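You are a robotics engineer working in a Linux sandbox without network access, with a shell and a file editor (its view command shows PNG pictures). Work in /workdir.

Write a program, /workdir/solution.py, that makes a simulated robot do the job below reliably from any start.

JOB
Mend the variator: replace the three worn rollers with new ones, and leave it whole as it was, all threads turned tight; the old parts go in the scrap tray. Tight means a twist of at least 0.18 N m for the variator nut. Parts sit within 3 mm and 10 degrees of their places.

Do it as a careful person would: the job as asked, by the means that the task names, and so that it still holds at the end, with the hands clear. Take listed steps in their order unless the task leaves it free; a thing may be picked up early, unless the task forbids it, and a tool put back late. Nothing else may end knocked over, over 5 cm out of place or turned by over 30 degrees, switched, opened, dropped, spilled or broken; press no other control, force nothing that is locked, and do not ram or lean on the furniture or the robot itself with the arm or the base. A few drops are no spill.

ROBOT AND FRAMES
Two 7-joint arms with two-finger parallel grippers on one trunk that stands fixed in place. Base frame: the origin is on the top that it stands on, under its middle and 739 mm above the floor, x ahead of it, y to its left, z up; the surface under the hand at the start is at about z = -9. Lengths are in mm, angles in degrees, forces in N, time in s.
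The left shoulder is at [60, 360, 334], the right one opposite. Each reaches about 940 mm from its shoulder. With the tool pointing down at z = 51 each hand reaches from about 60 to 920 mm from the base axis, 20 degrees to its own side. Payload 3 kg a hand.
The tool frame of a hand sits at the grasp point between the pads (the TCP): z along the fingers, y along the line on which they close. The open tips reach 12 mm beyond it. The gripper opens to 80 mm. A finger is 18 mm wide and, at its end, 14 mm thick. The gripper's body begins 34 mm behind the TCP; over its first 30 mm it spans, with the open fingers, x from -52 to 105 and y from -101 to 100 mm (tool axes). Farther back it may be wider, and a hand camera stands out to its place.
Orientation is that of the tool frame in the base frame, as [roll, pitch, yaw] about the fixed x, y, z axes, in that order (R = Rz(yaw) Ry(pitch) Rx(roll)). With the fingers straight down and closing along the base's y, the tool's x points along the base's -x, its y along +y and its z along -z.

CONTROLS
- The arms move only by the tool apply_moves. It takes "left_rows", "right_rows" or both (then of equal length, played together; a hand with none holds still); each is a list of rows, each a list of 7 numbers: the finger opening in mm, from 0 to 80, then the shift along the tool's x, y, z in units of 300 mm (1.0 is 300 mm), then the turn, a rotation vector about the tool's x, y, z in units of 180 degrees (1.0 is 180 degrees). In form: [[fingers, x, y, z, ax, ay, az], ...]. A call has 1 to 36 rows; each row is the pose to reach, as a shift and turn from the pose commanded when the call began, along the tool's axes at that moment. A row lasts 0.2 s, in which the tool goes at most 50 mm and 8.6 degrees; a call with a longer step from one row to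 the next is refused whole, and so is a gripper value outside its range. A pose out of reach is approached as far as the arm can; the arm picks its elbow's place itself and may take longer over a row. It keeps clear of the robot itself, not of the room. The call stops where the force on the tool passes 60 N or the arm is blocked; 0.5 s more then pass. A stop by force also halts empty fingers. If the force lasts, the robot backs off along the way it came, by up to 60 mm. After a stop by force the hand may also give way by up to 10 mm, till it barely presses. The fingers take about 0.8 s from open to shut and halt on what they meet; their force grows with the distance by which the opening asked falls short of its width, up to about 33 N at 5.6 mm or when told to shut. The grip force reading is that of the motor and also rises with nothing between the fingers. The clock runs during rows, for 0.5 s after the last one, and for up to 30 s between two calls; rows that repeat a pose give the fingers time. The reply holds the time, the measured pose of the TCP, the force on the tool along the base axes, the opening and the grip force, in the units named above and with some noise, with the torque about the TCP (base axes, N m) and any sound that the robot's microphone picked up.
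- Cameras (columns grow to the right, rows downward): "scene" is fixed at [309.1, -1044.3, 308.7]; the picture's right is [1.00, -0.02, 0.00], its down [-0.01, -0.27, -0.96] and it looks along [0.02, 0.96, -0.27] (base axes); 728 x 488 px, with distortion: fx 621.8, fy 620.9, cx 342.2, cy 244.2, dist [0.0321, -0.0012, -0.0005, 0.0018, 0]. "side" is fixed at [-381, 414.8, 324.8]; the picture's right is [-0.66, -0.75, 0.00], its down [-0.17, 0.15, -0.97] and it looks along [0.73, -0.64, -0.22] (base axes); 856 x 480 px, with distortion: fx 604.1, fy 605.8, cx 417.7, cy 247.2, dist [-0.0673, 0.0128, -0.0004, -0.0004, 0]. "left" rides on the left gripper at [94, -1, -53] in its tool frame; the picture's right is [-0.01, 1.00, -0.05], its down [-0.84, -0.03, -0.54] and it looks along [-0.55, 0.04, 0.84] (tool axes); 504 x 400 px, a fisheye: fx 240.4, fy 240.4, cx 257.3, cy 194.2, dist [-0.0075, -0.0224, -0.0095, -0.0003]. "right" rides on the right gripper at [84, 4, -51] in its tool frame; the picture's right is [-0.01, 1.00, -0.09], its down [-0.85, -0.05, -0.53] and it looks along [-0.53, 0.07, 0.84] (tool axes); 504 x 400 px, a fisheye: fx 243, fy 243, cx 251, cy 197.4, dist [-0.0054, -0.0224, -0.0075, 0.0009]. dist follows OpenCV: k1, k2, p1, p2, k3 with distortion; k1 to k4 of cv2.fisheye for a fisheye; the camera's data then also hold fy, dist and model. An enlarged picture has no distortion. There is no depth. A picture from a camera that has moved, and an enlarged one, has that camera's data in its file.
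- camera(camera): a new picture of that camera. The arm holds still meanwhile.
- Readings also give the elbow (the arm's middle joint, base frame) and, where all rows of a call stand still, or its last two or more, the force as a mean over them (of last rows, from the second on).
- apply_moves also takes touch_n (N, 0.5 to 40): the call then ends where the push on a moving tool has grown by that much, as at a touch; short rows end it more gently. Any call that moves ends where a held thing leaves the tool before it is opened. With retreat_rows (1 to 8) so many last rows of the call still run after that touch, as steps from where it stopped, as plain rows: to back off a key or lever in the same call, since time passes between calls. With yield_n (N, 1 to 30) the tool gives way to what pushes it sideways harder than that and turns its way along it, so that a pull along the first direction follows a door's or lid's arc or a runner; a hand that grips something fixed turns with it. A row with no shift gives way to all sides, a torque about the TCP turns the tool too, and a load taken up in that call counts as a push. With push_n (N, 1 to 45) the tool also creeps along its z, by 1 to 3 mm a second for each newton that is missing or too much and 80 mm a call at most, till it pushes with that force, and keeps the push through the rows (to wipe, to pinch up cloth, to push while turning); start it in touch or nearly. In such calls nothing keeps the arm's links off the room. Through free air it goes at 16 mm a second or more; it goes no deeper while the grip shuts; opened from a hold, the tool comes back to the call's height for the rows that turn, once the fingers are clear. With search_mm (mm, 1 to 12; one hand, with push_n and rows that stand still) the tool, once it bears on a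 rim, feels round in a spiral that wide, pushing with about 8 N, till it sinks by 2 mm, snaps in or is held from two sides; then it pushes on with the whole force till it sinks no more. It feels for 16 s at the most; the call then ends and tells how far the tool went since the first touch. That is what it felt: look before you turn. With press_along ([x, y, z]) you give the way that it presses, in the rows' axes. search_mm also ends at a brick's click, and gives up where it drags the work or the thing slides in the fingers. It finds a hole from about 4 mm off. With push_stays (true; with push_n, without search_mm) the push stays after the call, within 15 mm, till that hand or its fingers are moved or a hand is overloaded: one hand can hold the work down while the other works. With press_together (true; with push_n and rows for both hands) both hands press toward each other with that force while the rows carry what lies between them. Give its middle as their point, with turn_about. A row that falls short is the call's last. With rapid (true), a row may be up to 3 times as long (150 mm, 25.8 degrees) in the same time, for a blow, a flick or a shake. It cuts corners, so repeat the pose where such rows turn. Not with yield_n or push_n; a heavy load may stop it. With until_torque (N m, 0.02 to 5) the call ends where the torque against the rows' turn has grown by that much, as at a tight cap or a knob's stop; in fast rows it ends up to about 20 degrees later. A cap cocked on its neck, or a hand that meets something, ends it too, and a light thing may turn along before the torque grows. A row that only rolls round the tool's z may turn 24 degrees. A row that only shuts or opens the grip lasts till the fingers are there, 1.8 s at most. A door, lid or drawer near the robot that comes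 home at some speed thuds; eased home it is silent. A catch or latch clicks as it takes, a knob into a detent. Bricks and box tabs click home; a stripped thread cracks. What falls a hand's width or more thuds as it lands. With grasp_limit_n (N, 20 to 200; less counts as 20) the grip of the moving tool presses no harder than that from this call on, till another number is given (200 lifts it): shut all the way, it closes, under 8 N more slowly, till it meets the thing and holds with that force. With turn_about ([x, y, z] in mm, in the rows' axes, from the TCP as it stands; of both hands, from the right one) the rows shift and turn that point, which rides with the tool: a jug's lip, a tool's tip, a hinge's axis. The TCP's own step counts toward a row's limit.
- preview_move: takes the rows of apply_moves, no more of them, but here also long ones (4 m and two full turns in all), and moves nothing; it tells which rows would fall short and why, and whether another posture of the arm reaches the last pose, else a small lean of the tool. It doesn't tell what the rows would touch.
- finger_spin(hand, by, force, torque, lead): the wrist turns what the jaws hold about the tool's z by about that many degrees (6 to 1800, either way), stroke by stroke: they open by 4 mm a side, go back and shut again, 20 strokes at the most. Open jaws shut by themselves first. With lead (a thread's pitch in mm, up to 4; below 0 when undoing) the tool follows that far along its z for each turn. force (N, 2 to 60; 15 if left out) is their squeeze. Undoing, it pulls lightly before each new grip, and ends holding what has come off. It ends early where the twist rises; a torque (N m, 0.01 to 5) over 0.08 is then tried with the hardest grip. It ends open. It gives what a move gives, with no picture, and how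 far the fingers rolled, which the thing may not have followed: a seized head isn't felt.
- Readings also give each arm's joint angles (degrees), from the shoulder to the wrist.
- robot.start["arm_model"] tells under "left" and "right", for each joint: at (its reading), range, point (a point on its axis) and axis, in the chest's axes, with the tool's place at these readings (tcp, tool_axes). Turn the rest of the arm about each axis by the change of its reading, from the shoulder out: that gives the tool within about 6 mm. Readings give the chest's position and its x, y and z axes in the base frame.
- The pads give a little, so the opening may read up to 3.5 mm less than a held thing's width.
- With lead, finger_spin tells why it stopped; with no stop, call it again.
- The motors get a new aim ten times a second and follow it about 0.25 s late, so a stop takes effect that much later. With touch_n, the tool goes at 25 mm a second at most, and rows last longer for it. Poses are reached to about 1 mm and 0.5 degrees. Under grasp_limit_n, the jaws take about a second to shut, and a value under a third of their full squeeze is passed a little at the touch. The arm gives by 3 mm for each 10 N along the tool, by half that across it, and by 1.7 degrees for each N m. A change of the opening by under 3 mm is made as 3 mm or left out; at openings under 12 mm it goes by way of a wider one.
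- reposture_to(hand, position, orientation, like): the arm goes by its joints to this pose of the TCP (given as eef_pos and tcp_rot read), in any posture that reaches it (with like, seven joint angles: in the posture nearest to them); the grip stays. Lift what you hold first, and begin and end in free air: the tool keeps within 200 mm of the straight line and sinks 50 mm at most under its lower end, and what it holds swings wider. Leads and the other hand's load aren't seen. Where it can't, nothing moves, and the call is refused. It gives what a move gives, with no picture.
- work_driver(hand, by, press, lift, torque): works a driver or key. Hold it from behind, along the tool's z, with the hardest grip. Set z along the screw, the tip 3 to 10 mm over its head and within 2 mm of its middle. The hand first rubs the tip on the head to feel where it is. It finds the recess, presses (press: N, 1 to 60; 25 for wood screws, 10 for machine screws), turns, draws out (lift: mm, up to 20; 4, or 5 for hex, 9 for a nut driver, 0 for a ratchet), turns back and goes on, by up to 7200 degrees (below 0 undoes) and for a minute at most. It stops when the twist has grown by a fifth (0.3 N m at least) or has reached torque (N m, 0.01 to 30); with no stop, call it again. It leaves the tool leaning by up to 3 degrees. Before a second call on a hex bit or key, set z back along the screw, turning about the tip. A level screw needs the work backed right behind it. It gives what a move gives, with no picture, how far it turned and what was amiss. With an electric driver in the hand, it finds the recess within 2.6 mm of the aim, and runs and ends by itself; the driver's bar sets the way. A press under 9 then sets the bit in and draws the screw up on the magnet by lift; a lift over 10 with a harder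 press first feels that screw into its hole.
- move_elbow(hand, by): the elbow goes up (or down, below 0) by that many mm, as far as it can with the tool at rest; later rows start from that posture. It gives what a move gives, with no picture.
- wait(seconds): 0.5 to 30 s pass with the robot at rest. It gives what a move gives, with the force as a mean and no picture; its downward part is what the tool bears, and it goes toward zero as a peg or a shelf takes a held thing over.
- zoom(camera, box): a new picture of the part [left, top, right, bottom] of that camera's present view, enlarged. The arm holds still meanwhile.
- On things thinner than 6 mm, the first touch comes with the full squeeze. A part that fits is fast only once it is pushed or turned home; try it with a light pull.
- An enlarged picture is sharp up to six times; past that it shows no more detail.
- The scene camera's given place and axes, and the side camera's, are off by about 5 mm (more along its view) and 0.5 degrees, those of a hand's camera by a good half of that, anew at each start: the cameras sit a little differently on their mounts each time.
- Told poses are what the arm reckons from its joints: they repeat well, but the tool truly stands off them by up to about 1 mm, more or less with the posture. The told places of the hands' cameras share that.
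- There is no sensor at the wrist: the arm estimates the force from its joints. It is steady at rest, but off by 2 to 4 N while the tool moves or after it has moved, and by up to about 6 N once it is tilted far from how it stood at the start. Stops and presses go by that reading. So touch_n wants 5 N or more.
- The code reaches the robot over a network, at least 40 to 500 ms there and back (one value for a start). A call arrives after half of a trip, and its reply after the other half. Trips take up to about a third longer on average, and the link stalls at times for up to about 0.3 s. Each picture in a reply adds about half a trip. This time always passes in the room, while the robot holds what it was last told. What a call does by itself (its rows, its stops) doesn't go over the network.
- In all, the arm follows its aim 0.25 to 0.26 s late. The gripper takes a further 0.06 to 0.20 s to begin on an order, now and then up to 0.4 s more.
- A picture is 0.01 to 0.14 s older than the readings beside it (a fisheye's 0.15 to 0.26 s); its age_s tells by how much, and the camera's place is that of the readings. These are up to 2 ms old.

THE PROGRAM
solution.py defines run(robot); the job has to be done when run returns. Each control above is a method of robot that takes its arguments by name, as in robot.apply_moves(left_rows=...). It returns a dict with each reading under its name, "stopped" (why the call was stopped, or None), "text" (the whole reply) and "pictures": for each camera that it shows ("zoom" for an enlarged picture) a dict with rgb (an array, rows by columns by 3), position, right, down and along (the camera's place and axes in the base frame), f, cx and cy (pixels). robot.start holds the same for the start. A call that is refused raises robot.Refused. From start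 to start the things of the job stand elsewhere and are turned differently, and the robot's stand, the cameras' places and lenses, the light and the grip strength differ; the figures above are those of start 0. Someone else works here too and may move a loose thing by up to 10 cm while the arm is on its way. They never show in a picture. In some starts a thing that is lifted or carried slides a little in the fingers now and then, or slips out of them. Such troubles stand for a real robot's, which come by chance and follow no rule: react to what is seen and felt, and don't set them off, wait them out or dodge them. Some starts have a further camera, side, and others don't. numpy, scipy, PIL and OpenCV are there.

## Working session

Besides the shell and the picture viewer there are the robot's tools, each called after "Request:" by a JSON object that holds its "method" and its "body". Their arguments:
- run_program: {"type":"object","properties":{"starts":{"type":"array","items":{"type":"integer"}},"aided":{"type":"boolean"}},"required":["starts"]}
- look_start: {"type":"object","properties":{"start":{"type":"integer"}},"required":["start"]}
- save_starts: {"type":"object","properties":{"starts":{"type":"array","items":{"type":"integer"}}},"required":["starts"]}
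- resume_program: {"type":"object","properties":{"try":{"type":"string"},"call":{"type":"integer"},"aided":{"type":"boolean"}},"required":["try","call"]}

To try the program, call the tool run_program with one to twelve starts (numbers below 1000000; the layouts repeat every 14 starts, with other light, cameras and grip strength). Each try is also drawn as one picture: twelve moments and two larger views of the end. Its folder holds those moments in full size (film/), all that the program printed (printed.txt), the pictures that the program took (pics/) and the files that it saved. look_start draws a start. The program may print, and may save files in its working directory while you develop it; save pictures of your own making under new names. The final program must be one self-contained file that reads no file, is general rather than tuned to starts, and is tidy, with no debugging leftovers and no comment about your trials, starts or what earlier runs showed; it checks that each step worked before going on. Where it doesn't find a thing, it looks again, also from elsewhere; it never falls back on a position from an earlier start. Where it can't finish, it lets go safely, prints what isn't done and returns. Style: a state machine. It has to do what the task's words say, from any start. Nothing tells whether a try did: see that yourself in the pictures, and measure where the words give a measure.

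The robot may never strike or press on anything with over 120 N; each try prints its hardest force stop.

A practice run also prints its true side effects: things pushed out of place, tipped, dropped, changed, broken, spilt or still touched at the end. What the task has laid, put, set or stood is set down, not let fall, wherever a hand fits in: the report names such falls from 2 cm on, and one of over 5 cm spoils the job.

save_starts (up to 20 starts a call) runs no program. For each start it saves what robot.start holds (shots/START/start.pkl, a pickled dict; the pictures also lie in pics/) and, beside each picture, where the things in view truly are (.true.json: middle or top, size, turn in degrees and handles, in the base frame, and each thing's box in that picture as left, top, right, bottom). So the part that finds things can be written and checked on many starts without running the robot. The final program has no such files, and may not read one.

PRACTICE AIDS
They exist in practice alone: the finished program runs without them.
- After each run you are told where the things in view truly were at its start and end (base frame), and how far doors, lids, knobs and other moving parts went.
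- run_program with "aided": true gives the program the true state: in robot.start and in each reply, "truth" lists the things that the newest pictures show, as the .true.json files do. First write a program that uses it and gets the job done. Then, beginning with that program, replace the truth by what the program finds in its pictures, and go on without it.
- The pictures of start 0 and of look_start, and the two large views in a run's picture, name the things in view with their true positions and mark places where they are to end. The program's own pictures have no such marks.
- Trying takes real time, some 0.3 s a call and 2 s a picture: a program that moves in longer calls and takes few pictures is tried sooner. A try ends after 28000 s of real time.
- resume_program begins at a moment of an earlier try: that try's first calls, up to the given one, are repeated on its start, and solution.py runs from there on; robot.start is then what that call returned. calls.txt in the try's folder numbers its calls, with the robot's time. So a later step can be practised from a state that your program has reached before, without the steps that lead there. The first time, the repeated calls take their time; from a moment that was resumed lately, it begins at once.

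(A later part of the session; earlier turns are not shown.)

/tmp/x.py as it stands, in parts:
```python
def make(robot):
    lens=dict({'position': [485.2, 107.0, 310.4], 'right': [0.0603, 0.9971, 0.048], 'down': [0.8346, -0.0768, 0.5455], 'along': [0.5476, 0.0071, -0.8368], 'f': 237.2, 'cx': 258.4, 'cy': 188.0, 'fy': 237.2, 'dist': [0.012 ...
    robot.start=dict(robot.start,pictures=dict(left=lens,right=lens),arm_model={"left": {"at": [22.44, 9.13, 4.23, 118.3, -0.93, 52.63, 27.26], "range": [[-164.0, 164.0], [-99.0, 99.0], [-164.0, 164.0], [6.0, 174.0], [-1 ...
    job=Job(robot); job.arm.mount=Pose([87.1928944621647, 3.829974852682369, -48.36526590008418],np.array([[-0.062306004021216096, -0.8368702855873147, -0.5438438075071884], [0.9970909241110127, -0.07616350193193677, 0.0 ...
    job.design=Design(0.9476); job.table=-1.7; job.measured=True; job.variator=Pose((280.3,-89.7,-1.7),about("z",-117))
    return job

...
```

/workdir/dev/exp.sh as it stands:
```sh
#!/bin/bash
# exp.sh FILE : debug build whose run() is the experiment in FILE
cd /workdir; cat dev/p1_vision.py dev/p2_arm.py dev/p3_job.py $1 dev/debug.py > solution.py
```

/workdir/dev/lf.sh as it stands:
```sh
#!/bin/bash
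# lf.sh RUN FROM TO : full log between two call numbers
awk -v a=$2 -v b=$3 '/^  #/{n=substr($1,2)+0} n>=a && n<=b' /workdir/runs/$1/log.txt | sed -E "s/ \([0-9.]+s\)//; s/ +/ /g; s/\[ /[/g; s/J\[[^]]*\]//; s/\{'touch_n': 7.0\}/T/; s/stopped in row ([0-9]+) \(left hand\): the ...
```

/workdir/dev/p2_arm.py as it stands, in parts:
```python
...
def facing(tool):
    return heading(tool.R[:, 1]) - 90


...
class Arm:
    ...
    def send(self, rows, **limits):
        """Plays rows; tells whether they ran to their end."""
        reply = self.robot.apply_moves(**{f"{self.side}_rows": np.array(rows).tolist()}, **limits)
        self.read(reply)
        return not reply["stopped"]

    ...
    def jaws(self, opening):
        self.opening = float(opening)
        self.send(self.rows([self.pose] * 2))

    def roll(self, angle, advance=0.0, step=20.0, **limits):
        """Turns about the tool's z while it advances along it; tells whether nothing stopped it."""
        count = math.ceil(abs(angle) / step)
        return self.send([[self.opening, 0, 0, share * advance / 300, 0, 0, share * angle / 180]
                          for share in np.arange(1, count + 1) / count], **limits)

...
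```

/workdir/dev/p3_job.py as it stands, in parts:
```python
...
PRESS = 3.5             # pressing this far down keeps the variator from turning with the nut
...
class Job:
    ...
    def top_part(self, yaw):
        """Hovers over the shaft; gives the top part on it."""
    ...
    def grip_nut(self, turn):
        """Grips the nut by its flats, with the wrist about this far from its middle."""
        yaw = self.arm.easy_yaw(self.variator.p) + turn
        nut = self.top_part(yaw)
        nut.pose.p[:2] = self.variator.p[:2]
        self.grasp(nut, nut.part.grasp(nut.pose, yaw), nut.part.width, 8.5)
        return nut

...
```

Request:
{"method": "resume_program", "body": {"try": "018_start12", "call": 467, "aided": true}}

```text
start 12: the program ran to its end; ended at 807 s after 112 calls; force stops 0; side effects: none; picture: runs/021_start12/film.png
truly, at the start (base frame, mm): variator pulley middle [280.0, -88.0, 42.0], turned -117.0 degrees; cream roller middle [240.0, 260.0, 16.0], turned 166.0 degrees; cream roller middle [229.0, 215.0, 16.0], turned -10.0 degrees; cream roller middle [251.0, 305.0, 16.0], turned 166.0 degrees; ramp plate middle [280.0, -88.0, 55.0], turned -117.0 degrees; starter gear middle [280.0, -88.0, 67.0], turned -117.0 degrees; thick washer middle [280.0, -88.0, 74.0], turned -117.0 degrees; variator nut middle [280.0, -88.0, 83.0], turned 170.0 degrees; scrap tray top [324.0, -326.0, 2.0], turned -64.0 degrees; variator leaflet middle [603.0, -18.0, 122.0], turned -94.0 degrees; black rag middle [544.0, 287.0, 15.0], its own corners [[600.0, 326.0, 10.0], [554.0, 317.0, -1.0], [579.0, 293.0, 22.0], [590.0, 277.0, -1.0]], 23% lying open; red towel middle [568.0, -367.0, 18.0], its own corners [[581.0, -369.0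, -1.0], [465.0, -310.0, 1.0], [533.0, -436.0, 2.0], [638.0, -381.0, -1.0]], 20% lying open; blue roller board middle [310.0, 214.0, 7.0], turned -104.0 degrees; scrap tray middle [324.0, -326.0, 15.0], turned -64.0 degrees
truly, at the end (base frame, mm): variator pulley middle [279.0, -89.0, 42.0], turned -117.0 degrees; ramp plate middle [279.0, -90.0, 55.0], turned -117.0 degrees; starter gear middle [279.0, -90.0, 67.0], turned -107.0 degrees; thick washer middle [280.0, -90.0, 74.0], turned -124.0 degrees; variator nut middle [279.0, -89.0, 81.0], turned 23.0 degrees; worn roller middle [312.0, -303.0, 11.0], turned 111.0 degrees; worn roller middle [335.0, -355.0, 11.0], turned 111.0 degrees; worn roller middle [327.0, -331.0, 11.0], turned 111.0 degrees; scrap tray top [324.0, -328.0, 2.0], turned -65.0 degrees; scrap tray middle [324.0, -328.0, 15.0], turned -65.0 degrees; variator leaflet middle [603.0, -18.0, 122.0], turned -94.0 degrees; blue roller board middle [310.0, 214.0, 7.0], turned -104.0 degrees; red towel middle [568.0, -367.0, 18.0], its own corners [[581.0, -369.0, -1.0], [465.0, -310.0, 1.0], [533.0, -436.0, 2.0], [638.0, -381.0, -1.0]], 20% lying open
```

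```bash
cd /workdir && dev/lf.sh 021_start12 0 200 150 | sed -E 's/ l-?0\.[0-9]//; s/ t[0-9.]+//' | grep -v -E 'w2[5-7]\.[0-9] '
```

```text
 #1 a12 [281.2 -89.7 101. ] y153.0 w16.8 F[2.7 1.7 4. ] Mz0.06  
 #2 a7 [281.1 -89.6 101.1] y152.9 w16.8 F[0.3 0.3 1.6] Mz0.03  T STOP4
LIFTS False
 #8 v0 m0 variator<visit_shaft 0.65 at [279.9 -89.2 -1.8] off [-0.4 0.5 -0.1] yaw -117.0 tilt 0.4
 #9 v1 m1 on_shaft<top_part 0.96 at [281. -89. 85.1] off [1.1 0.2 3.1] yaw -116.7 tilt 0.0
 on shaft nut 10.22
 #15 a2 [279.8 -88.9 101. ] y33.3 w16.8 F[0.4 1.4 0.5] Mz0.1  
 #16 a12 [280.2 -89. 99.9] y153.0 w16.8 F[2.1 0.1 0.4] Mz0.0  {'until_torque': 0.3} 
 #20 a2 [280. -89.4 99.4] y33.3 w16.8 F[-3.3 3.3 0.1] Mz0.19  
 #21 a12 [280.1 -89.5 98.3] y153.0 w16.8 F[-0.5 1.1 0.2] Mz0.05  {'until_torque': 0.3} 
 #25 a2 [279.6 -89.7 98.4] y33.4 w16.8 F[-1.3 1.7 1. ] Mz0.16  
 #26 a12 [280.3 -89.7 97.1] y153.0 w16.8 F[2.7 0.2 0.7] Mz0.14  {'until_torque': 0.3} 
 #30 a2 [280. -89.2 96.7] y33.1 w17.2 F[-1.6 -0.7 0.6] Mz0.04  
 #31 a12 [279.4 -89.1 95.7] y152.9 w17.2 F[-3.6 0. 1.9] Mz0.0  {'until_torque': 0.3} 
 #35 a2 [279.8 -88.6 96.1] y33.2 w16.8 F[0.2 -0.4 1.1] Mz0.17  
 #36 a12 [279.1 -88.6 95. ] y152.6 w16.8 F[-5. 0.3 5.2] Mz0.11  {'until_torque': 0.3} 
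 #40 a2 [279.2 -88.9 94.9] y33.1 w16.8 F[-1.7 -0.9 1.4] Mz0.17  
 #41 a12 [279.5 -88.9 94.2] y152.9 w16.8 F[0.7 -0.1 3.3] Mz0.15  {'until_torque': 0.3} 
 #45 a2 [279.9 -88.8 93.5] y33.2 w17.2 F[-2. 0.6 1.7] Mz0.03  
 #46 a12 [279.1 -89. 92.6] y153.1 w16.8 F[-4.3 -0.3 1.2] Mz0.19  {'until_torque': 0.3} 
 #50 a2 [279.7 -89.3 92.9] y33.4 w16.8 F[-2.6 0.7 0.6] Mz0.07  
 #51 a12 [279.7 -89.3 92.1] y153.2 w16.8 F[-2.5 -0.6 0.8] Mz0.08  {'until_torque': 0.3} 
 #55 a2 [279.7 -88.9 90.7] y33.2 w16.8 F[-0.6 -0.2 0.6] Mz0.1  
 #59 v2 m2 variator<visit_shaft 0.72 at [279.5 -89.1 -2.1] off [-0.3 0.1 -0.4] yaw -117.1 tilt 0.1
 #60 v3 m3 on_shaft<top_part 0.95 at [279.7 -88.9 76.9] off [0.3 0.3 -5.1] yaw -116.8 tilt 0.0
 on shaft nut 1.26
 #66 a2 [278.8 -89.4 91.8] y33.1 w16.8 F[-1.5 -2.2 0.2] Mz0.21  
 #67 a1 [278.8 -89.4 91.8] y32.1 w16.8 F[-3.5 1.2 8.4] Mz0.17  
 #68 a1 [278.7 -89.3 91.8] y22.2 w16.8 F[-3.2 2.3 8.8] Mz0.11  
 #69 a1 [278.7 -89.2 91.7] y12.0 w16.8 F[-4.3 3.5 9.4] Mz0.19  
 #70 a1 [278.6 -89. 91.7] y2.1 w16.8 F[-4.9 4. 7.4] Mz0.18  
 #71 a1 [278.7 -88.9 91.6] y-7.7 w16.8 F[-5.2 4.1 10.2] Mz-0.03  
 #72 a1 [278.7 -88.8 91.6] y-17.8 w16.8 F[-3.1 3.5 10.7] Mz0.07  
 #73 a1 [278.7 -88.7 91.5] y-27.8 w16.8 F[-3.4 2.5 9.8] Mz0.24  
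 #74 a1 [278.8 -88.5 91.5] y-37.8 w16.8 F[-5.5 8.1 11.5] Mz0.16  
 #75 a1 [278.9 -88.4 91.4] y-47.9 w16.8 F[-5. 7.8 11.6] Mz0.22  
 #76 a1 [279. -88.3 91.4] y-57.8 w16.8 F[-4.7 7.6 12.2] Mz0.29  
 #77 a1 [279.2 -88.3 91.4] y-67.9 w16.8 F[-4. 6.5 10.5] Mz0.27  
 #78 a1 [279.6 -88.2 91.2] y-78.0 w16.8 F[-4.8 6.7 11.4] Mz0.17  
 #79 a1 [279.7 -88.2 91.1] y-87.9 w16.8 F[-1.6 7.4 11. ] Mz0.04  
 #80 a1 [279.9 -88.2 91.1] y-97.9 w16.8 F[-2.6 8.2 11.8] Mz0.02  
 #81 a1 [280.1 -88.2 91. ] y-107.8 w16.8 F[-0.8 7.7 11.5] Mz0.16  
 #82 a1 [280. -88.2 91.2] y-117.9 w16.8 F[-1. 7.1 11.3] Mz0.09  
 #83 a1 [280.2 -88.3 91.1] y-127.9 w16.8 F[-1.2 6.9 11. ] Mz0.11  
 #84 a1 [280.4 -88.4 91.1] y-137.6 w16.8 F[-0.6 3.5 10. ] Mz0.15  
 #85 a1 [280.5 -88.5 91. ] y-147.8 w16.8 F[-0.5 4.8 10.6] Mz0.17  
 #86 a1 [280.6 -88.6 91.1] y-157.7 w16.8 F[1.4 3.5 9.9] Mz0.06  
 #87 a1 [280.6 -88.8 91. ] y-167.8 w16.8 F[0.1 3.1 10.8] Mz0.22  
 #88 a1 [280.7 -89. 91. ] y-177.7 w16.8 F[1. 2.7 12.1] Mz0.11  
 #89 a1 [280.8 -89.3 90.7] y172.1 w16.8 F[2.1 2.7 10.6] Mz0.0  
 #90 a1 [280.7 -89.5 90.6] y162.1 w16.8 F[1. 1.6 12.2] Mz0.09  
 #91 a1 [280.6 -89.7 90.5] y152.0 w16.8 F[-1. 1.9 13.3] Mz0.2  
 #92 a1 [280.6 -89.7 90.5] y149.8 w16.8 F[-0.4 2.4 13.2] Mz0.1  
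 #93 a1 [280.6 -89.8 90.5] y147.2 w16.8 F[-0.7 0.4 10.4] Mz0.14  
 #94 a1 [280.6 -89.8 90.5] y144.7 w16.8 F[-0.6 -0.2 9.8] Mz0.07  
 #95 a1 [280.5 -89.8 90.5] y142.0 w16.8 F[0.9 0.8 9.1] Mz0.19  
 #96 a1 [280.4 -89.8 90.5] y139.7 w16.8 F[0.6 0.3 9.7] Mz0.17  
 #97 a1 [280.4 -89.9 90.5] y137.2 w16.8 F[0. -0.4 9.5] Mz0.11  
 #98 a1 [280.4 -89.9 90.4] y134.7 w16.8 F[-0.2 1. 10.3] Mz0.34  
 #99 a1 [280.3 -90. 90.3] y132.1 w16.8 F[0.2 2.1 10.3] Mz0.24  
 #100 a1 [280.3 -90. 90.3] y129.4 w16.8 F[-0.7 0.7 10.1] Mz0.07  
 #101 a1 [280.2 -90. 90.2] y127.0 w16.8 F[-0.5 1.7 10.9] Mz0.01  
 #102 a1 [280.2 -90. 90.2] y124.5 w17.2 F[-0.4 2. 10.2] Mz0.12  
 #103 a1 [280.1 -90.1 90.1] y122.1 w16.8 F[-0.9 2.5 10.4] Mz0.16  
 #104 a1 [280.1 -90.1 90.1] y119.6 w16.8 F[-0.4 1.8 9.4] Mz0.1  
 #105 a1 [280. -90.1 90. ] y117.0 w16.8 F[-0.5 2.5 9.8] Mz0.31  
 #106 a1 [280. -90.1 90. ] y114.6 w16.8 F[-0.3 2.8 9.4] Mz0.1  
 #107 a1 [280. -90.5 89.9] y112.3 w17.2 F[-0.7 2.2 9.7] Mz0.28  
 #111 v4 m4 variator<visit_shaft 0.77 at [279.3 -89. -1.8] off [-0. 0.2 -0.1] yaw -117.0 tilt 0.3
 #112 v5 m5 on_shaft<top_part 0.75 at [279.3 -89.3 76.2] off [-0. -0.3 -5.8] yaw -97.4 tilt 0.0
 on shaft nut -0.08
```

```bash
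cd /workdir && cat /tmp/x0.py - > /tmp/x.py <<'E'

def run(robot):
    job=make(robot); arm=job.arm
    arm.jaws(26)
    nut=job.grip_nut(60)
    arm.roll(1,PRESS)
    for k in range(44):
        arm.send([[0,0,0,0,0,0,4/180]]*4)
    arm.jaws(29)
    job.top_part(facing(arm.pose))
E
dev/exp.sh /tmp/x.py
```

```text
(no output)
```

Request:
{"method": "resume_program", "body": {"try": "021_start12", "call": 574, "aided": true}}

```text
start 12: the program ran to its end; ended at 886 s after 63 calls; force stops 0; side effects: none; picture: runs/022_start12/film.png
truly, at the start (base frame, mm): variator pulley middle [280.0, -88.0, 42.0], turned -117.0 degrees; cream roller middle [240.0, 260.0, 16.0], turned 166.0 degrees; cream roller middle [229.0, 215.0, 16.0], turned -10.0 degrees; cream roller middle [251.0, 305.0, 16.0], turned 166.0 degrees; ramp plate middle [280.0, -88.0, 55.0], turned -117.0 degrees; starter gear middle [280.0, -88.0, 67.0], turned -117.0 degrees; thick washer middle [280.0, -88.0, 74.0], turned -117.0 degrees; variator nut middle [280.0, -88.0, 83.0], turned 170.0 degrees; scrap tray top [324.0, -326.0, 2.0], turned -64.0 degrees; variator leaflet middle [603.0, -18.0, 122.0], turned -94.0 degrees; black rag middle [544.0, 287.0, 15.0], its own corners [[600.0, 326.0, 10.0], [554.0, 317.0, -1.0], [579.0, 293.0, 22.0], [590.0, 277.0, -1.0]], 23% lying open; red towel middle [568.0, -367.0, 18.0], its own corners [[581.0, -369.0, -1.0], [465.0, -310.0, 1.0], [533.0, -436.0, 2.0], [638.0, -381.0, -1.0]], 20% lying open; blue roller board middle [310.0, 214.0, 7.0], turned -104.0 degrees; scrap tray middle [324.0, -326.0, 15.0], turned -64.0 degrees
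truly, at the end (base frame, mm): variator pulley middle [279.0, -88.0, 42.0], turned -119.0 degrees; ramp plate middle [279.0, -88.0, 55.0], turned -119.0 degrees; starter gear middle [279.0, -88.0, 67.0], turned -112.0 degrees; thick washer middle [279.0, -89.0, 74.0], turned -132.0 degrees; variator nut middle [279.0, -88.0, 80.0], turned -38.0 degrees; worn roller middle [312.0, -303.0, 11.0], turned 111.0 degrees; worn roller middle [335.0, -355.0, 11.0], turned 111.0 degrees; worn roller middle [327.0, -331.0, 11.0], turned 111.0 degrees; scrap tray top [324.0, -328.0, 2.0], turned -65.0 degrees; scrap tray middle [324.0, -328.0, 15.0], turned -65.0 degrees; variator leaflet middle [603.0, -18.0, 122.0], turned -94.0 degrees; blue roller board middle [310.0, 214.0, 7.0], turned -104.0 degrees; red towel middle [568.0, -367.0, 18.0], its own corners [[581.0, -369.0, -1.0], [465.0, -310.0, 1.0], [533.0, -436.0, 2.0], [638.0, -381.0, -1.0]], 20% lying open
```

```bash
cd /workdir && dev/lf.sh 022_start12 0 200 190 | sed -E 's/ l-?0\.[0-9]//; s/ t[0-9.]+//; s/ a4 \[[0-9.]+ -[0-9.]+/[/; s/F\[[-0-9.]+ [-0-9.]+/F[/' | grep -v -E 'w2[5-9]\.[0-9] ' | paste - - 
```

```text
 #6 v0 m0 variator<visit_shaft 0.74 at [279.4 -89.1 -2. ] off [-0.9 0.6 -0.3] yaw -116.9 tilt 0.1	 #7 v1 m1 on_shaft<top_part 0.85 at [279.6 -88.8 75.9] off [0.3 0.1 -6.1] yaw -97.6 tilt 0.0
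 on shaft nut 0.03	 #13 a2 [279.6 -88.9 90.4] y-67.5 w16.8 F[ 2.8] Mz0.25  
 #14 a1 [279.6 -88.9 90.4] y-68.6 w16.8 F[ 10.4] Mz0.23  	 #15[ 90.4] y-72.6 w16.8 F[ 9.9] Mz0.15  
 #16[ 90.4] y-76.6 w16.8 F[ 9.9] Mz0.21  	 #17[ 90.4] y-80.3 w16.8 F[ 8.4] Mz0.32  
 #18[ 90.4] y-84.4 w16.8 F[ 8.6] Mz0.35  	 #19[ 90.3] y-88.3 w17.2 F[ 9.8] Mz0.34  
 #20[ 90.2] y-91.9 w17.2 F[ 10.3] Mz0.56  	 #21[ 90.2] y-96.0 w17.2 F[ 9.5] Mz0.48  
 #22[ 90.2] y-100.0 w17.9 F[ 9.9] Mz0.57  	 #23[ 90.1] y-104.0 w18.3 F[ 9.5] Mz0.44  
 #24[ 89.9] y-108.2 w18.7 F[ 8. ] Mz0.41  	 #25[ 89.7] y-112.1 w19.1 F[ 6.8] Mz0.3  
 #26[ 89.5] y-116.3 w19.1 F[ 7.8] Mz0.36  	 #27[ 89.3] y-120.2 w19.1 F[ 6.8] Mz0.31  
 #28[ 89.1] y-124.8 w19.1 F[ 7.4] Mz0.12  	 #29[ 89. ] y-128.5 w19.1 F[ 4.8] Mz0.11  
 #30[ 88.9] y-132.7 w19.1 F[ 5.8] Mz0.14  	 #31[ 88.8] y-136.8 w18.7 F[ 4.8] Mz-0.04  
 #32[ 88.6] y-140.9 w18.3 F[ 5.6] Mz-0.04  	 #33[ 88.5] y-145.1 w17.6 F[ 4.9] Mz-0.07  
 #34[ 88.3] y-149.1 w17.2 F[ 3.9] Mz0.01  	 #35[ 88.1] y-152.4 w17.2 F[ 3.1] Mz0.32  
 #36[ 88.1] y-156.3 w17.2 F[ -0.3] Mz0.2  	 #37[ 88.1] y-160.4 w17.2 F[ 1.7] Mz0.38  
 #38[ 88.1] y-164.1 w17.2 F[ 1.4] Mz0.35  	 #39[ 88. ] y-168.2 w17.2 F[ 2. ] Mz0.44  
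 #40[ 88. ] y-172.2 w17.2 F[ 2.5] Mz0.53  	 #41[ 88. ] y-176.3 w17.2 F[ 2.4] Mz0.48  
 #42[ 88. ] y179.9 w17.2 F[ 3.3] Mz0.41  	 #43[ 88. ] y175.8 w17.2 F[ 3.8] Mz0.45  
 #44[ 88.1] y172.1 w17.2 F[ 5.1] Mz0.54  	 #45[ 88.1] y168.0 w17.6 F[ 5. ] Mz0.41  
 #46[ 88.1] y163.7 w17.9 F[ 5.6] Mz0.4  	 #47[ 88.1] y159.9 w18.3 F[ 5.2] Mz0.4  
 #48[ 88.1] y155.9 w18.7 F[ 4.6] Mz0.41  	 #49[ 88.1] y151.9 w19.1 F[ 4.8] Mz0.47  
 #50[ 88.1] y147.8 w19.1 F[ 4.3] Mz0.44  	 #51[ 88.1] y143.5 w19.1 F[ 4.2] Mz0.3  
 #52[ 88.1] y139.6 w19.1 F[ 3.1] Mz0.31  	 #53[ 88.1] y135.5 w19.1 F[ 3.6] Mz0.22  
 #54[ 88. ] y131.3 w19.1 F[ 2.6] Mz0.21  	 #55[ 88. ] y127.3 w18.7 F[ 2.9] Mz0.13  
 #56[ 88. ] y123.3 w18.3 F[ 4.7] Mz0.03  	 #57[ 88. ] y118.9 w17.9 F[ 5.2] Mz0.01  
 #58[ 88. ] y114.8 w17.2 F[ 4.7] Mz-0.06  	 #62 v2 m2 variator<visit_shaft 0.77 at [278.7 -87.7 -1.9] off [-0.6 1.2 -0.2] yaw -118.9 tilt 0.3
 #63 v3 m3 on_shaft<top_part 0.76 at [278.7 -88. 75.8] off [-0. -0.1 -6.2] yaw -98.1 tilt 0.0	 on shaft nut -0.31
```

```bash
cd /workdir && wc -l dev/*.py && cat dev/build.sh
```

```text
    37 dev/base.py
   110 dev/debug.py
     6 dev/ed.py
   101 dev/geo_fit.py
     9 dev/held.py
    15 dev/kin.py
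    13 dev/mont.py
    14 dev/moves.py
   533 dev/p1_vision.py
   193 dev/p2_arm.py
   831 dev/p3_job.py
     7 dev/resume.py
    11 dev/show.py
    34 dev/t_bench.py
    32 dev/t_common.py
    14 dev/t_seat.py
    17 dev/vis0.py
    25 dev/x_reach.py
    60 dev/x_survey.py
  2062 total
#!/bin/bash
# build.sh [debug [job file]]
cd /workdir
cat dev/p1_vision.py dev/p2_arm.py ${2:-dev/p3_job.py} > solution.py
[ "$1" = debug ] && cat dev/debug.py >> solution.py
python3 -c "import ast;ast.parse(open('solution.py').read())" && wc -l solution.py
```

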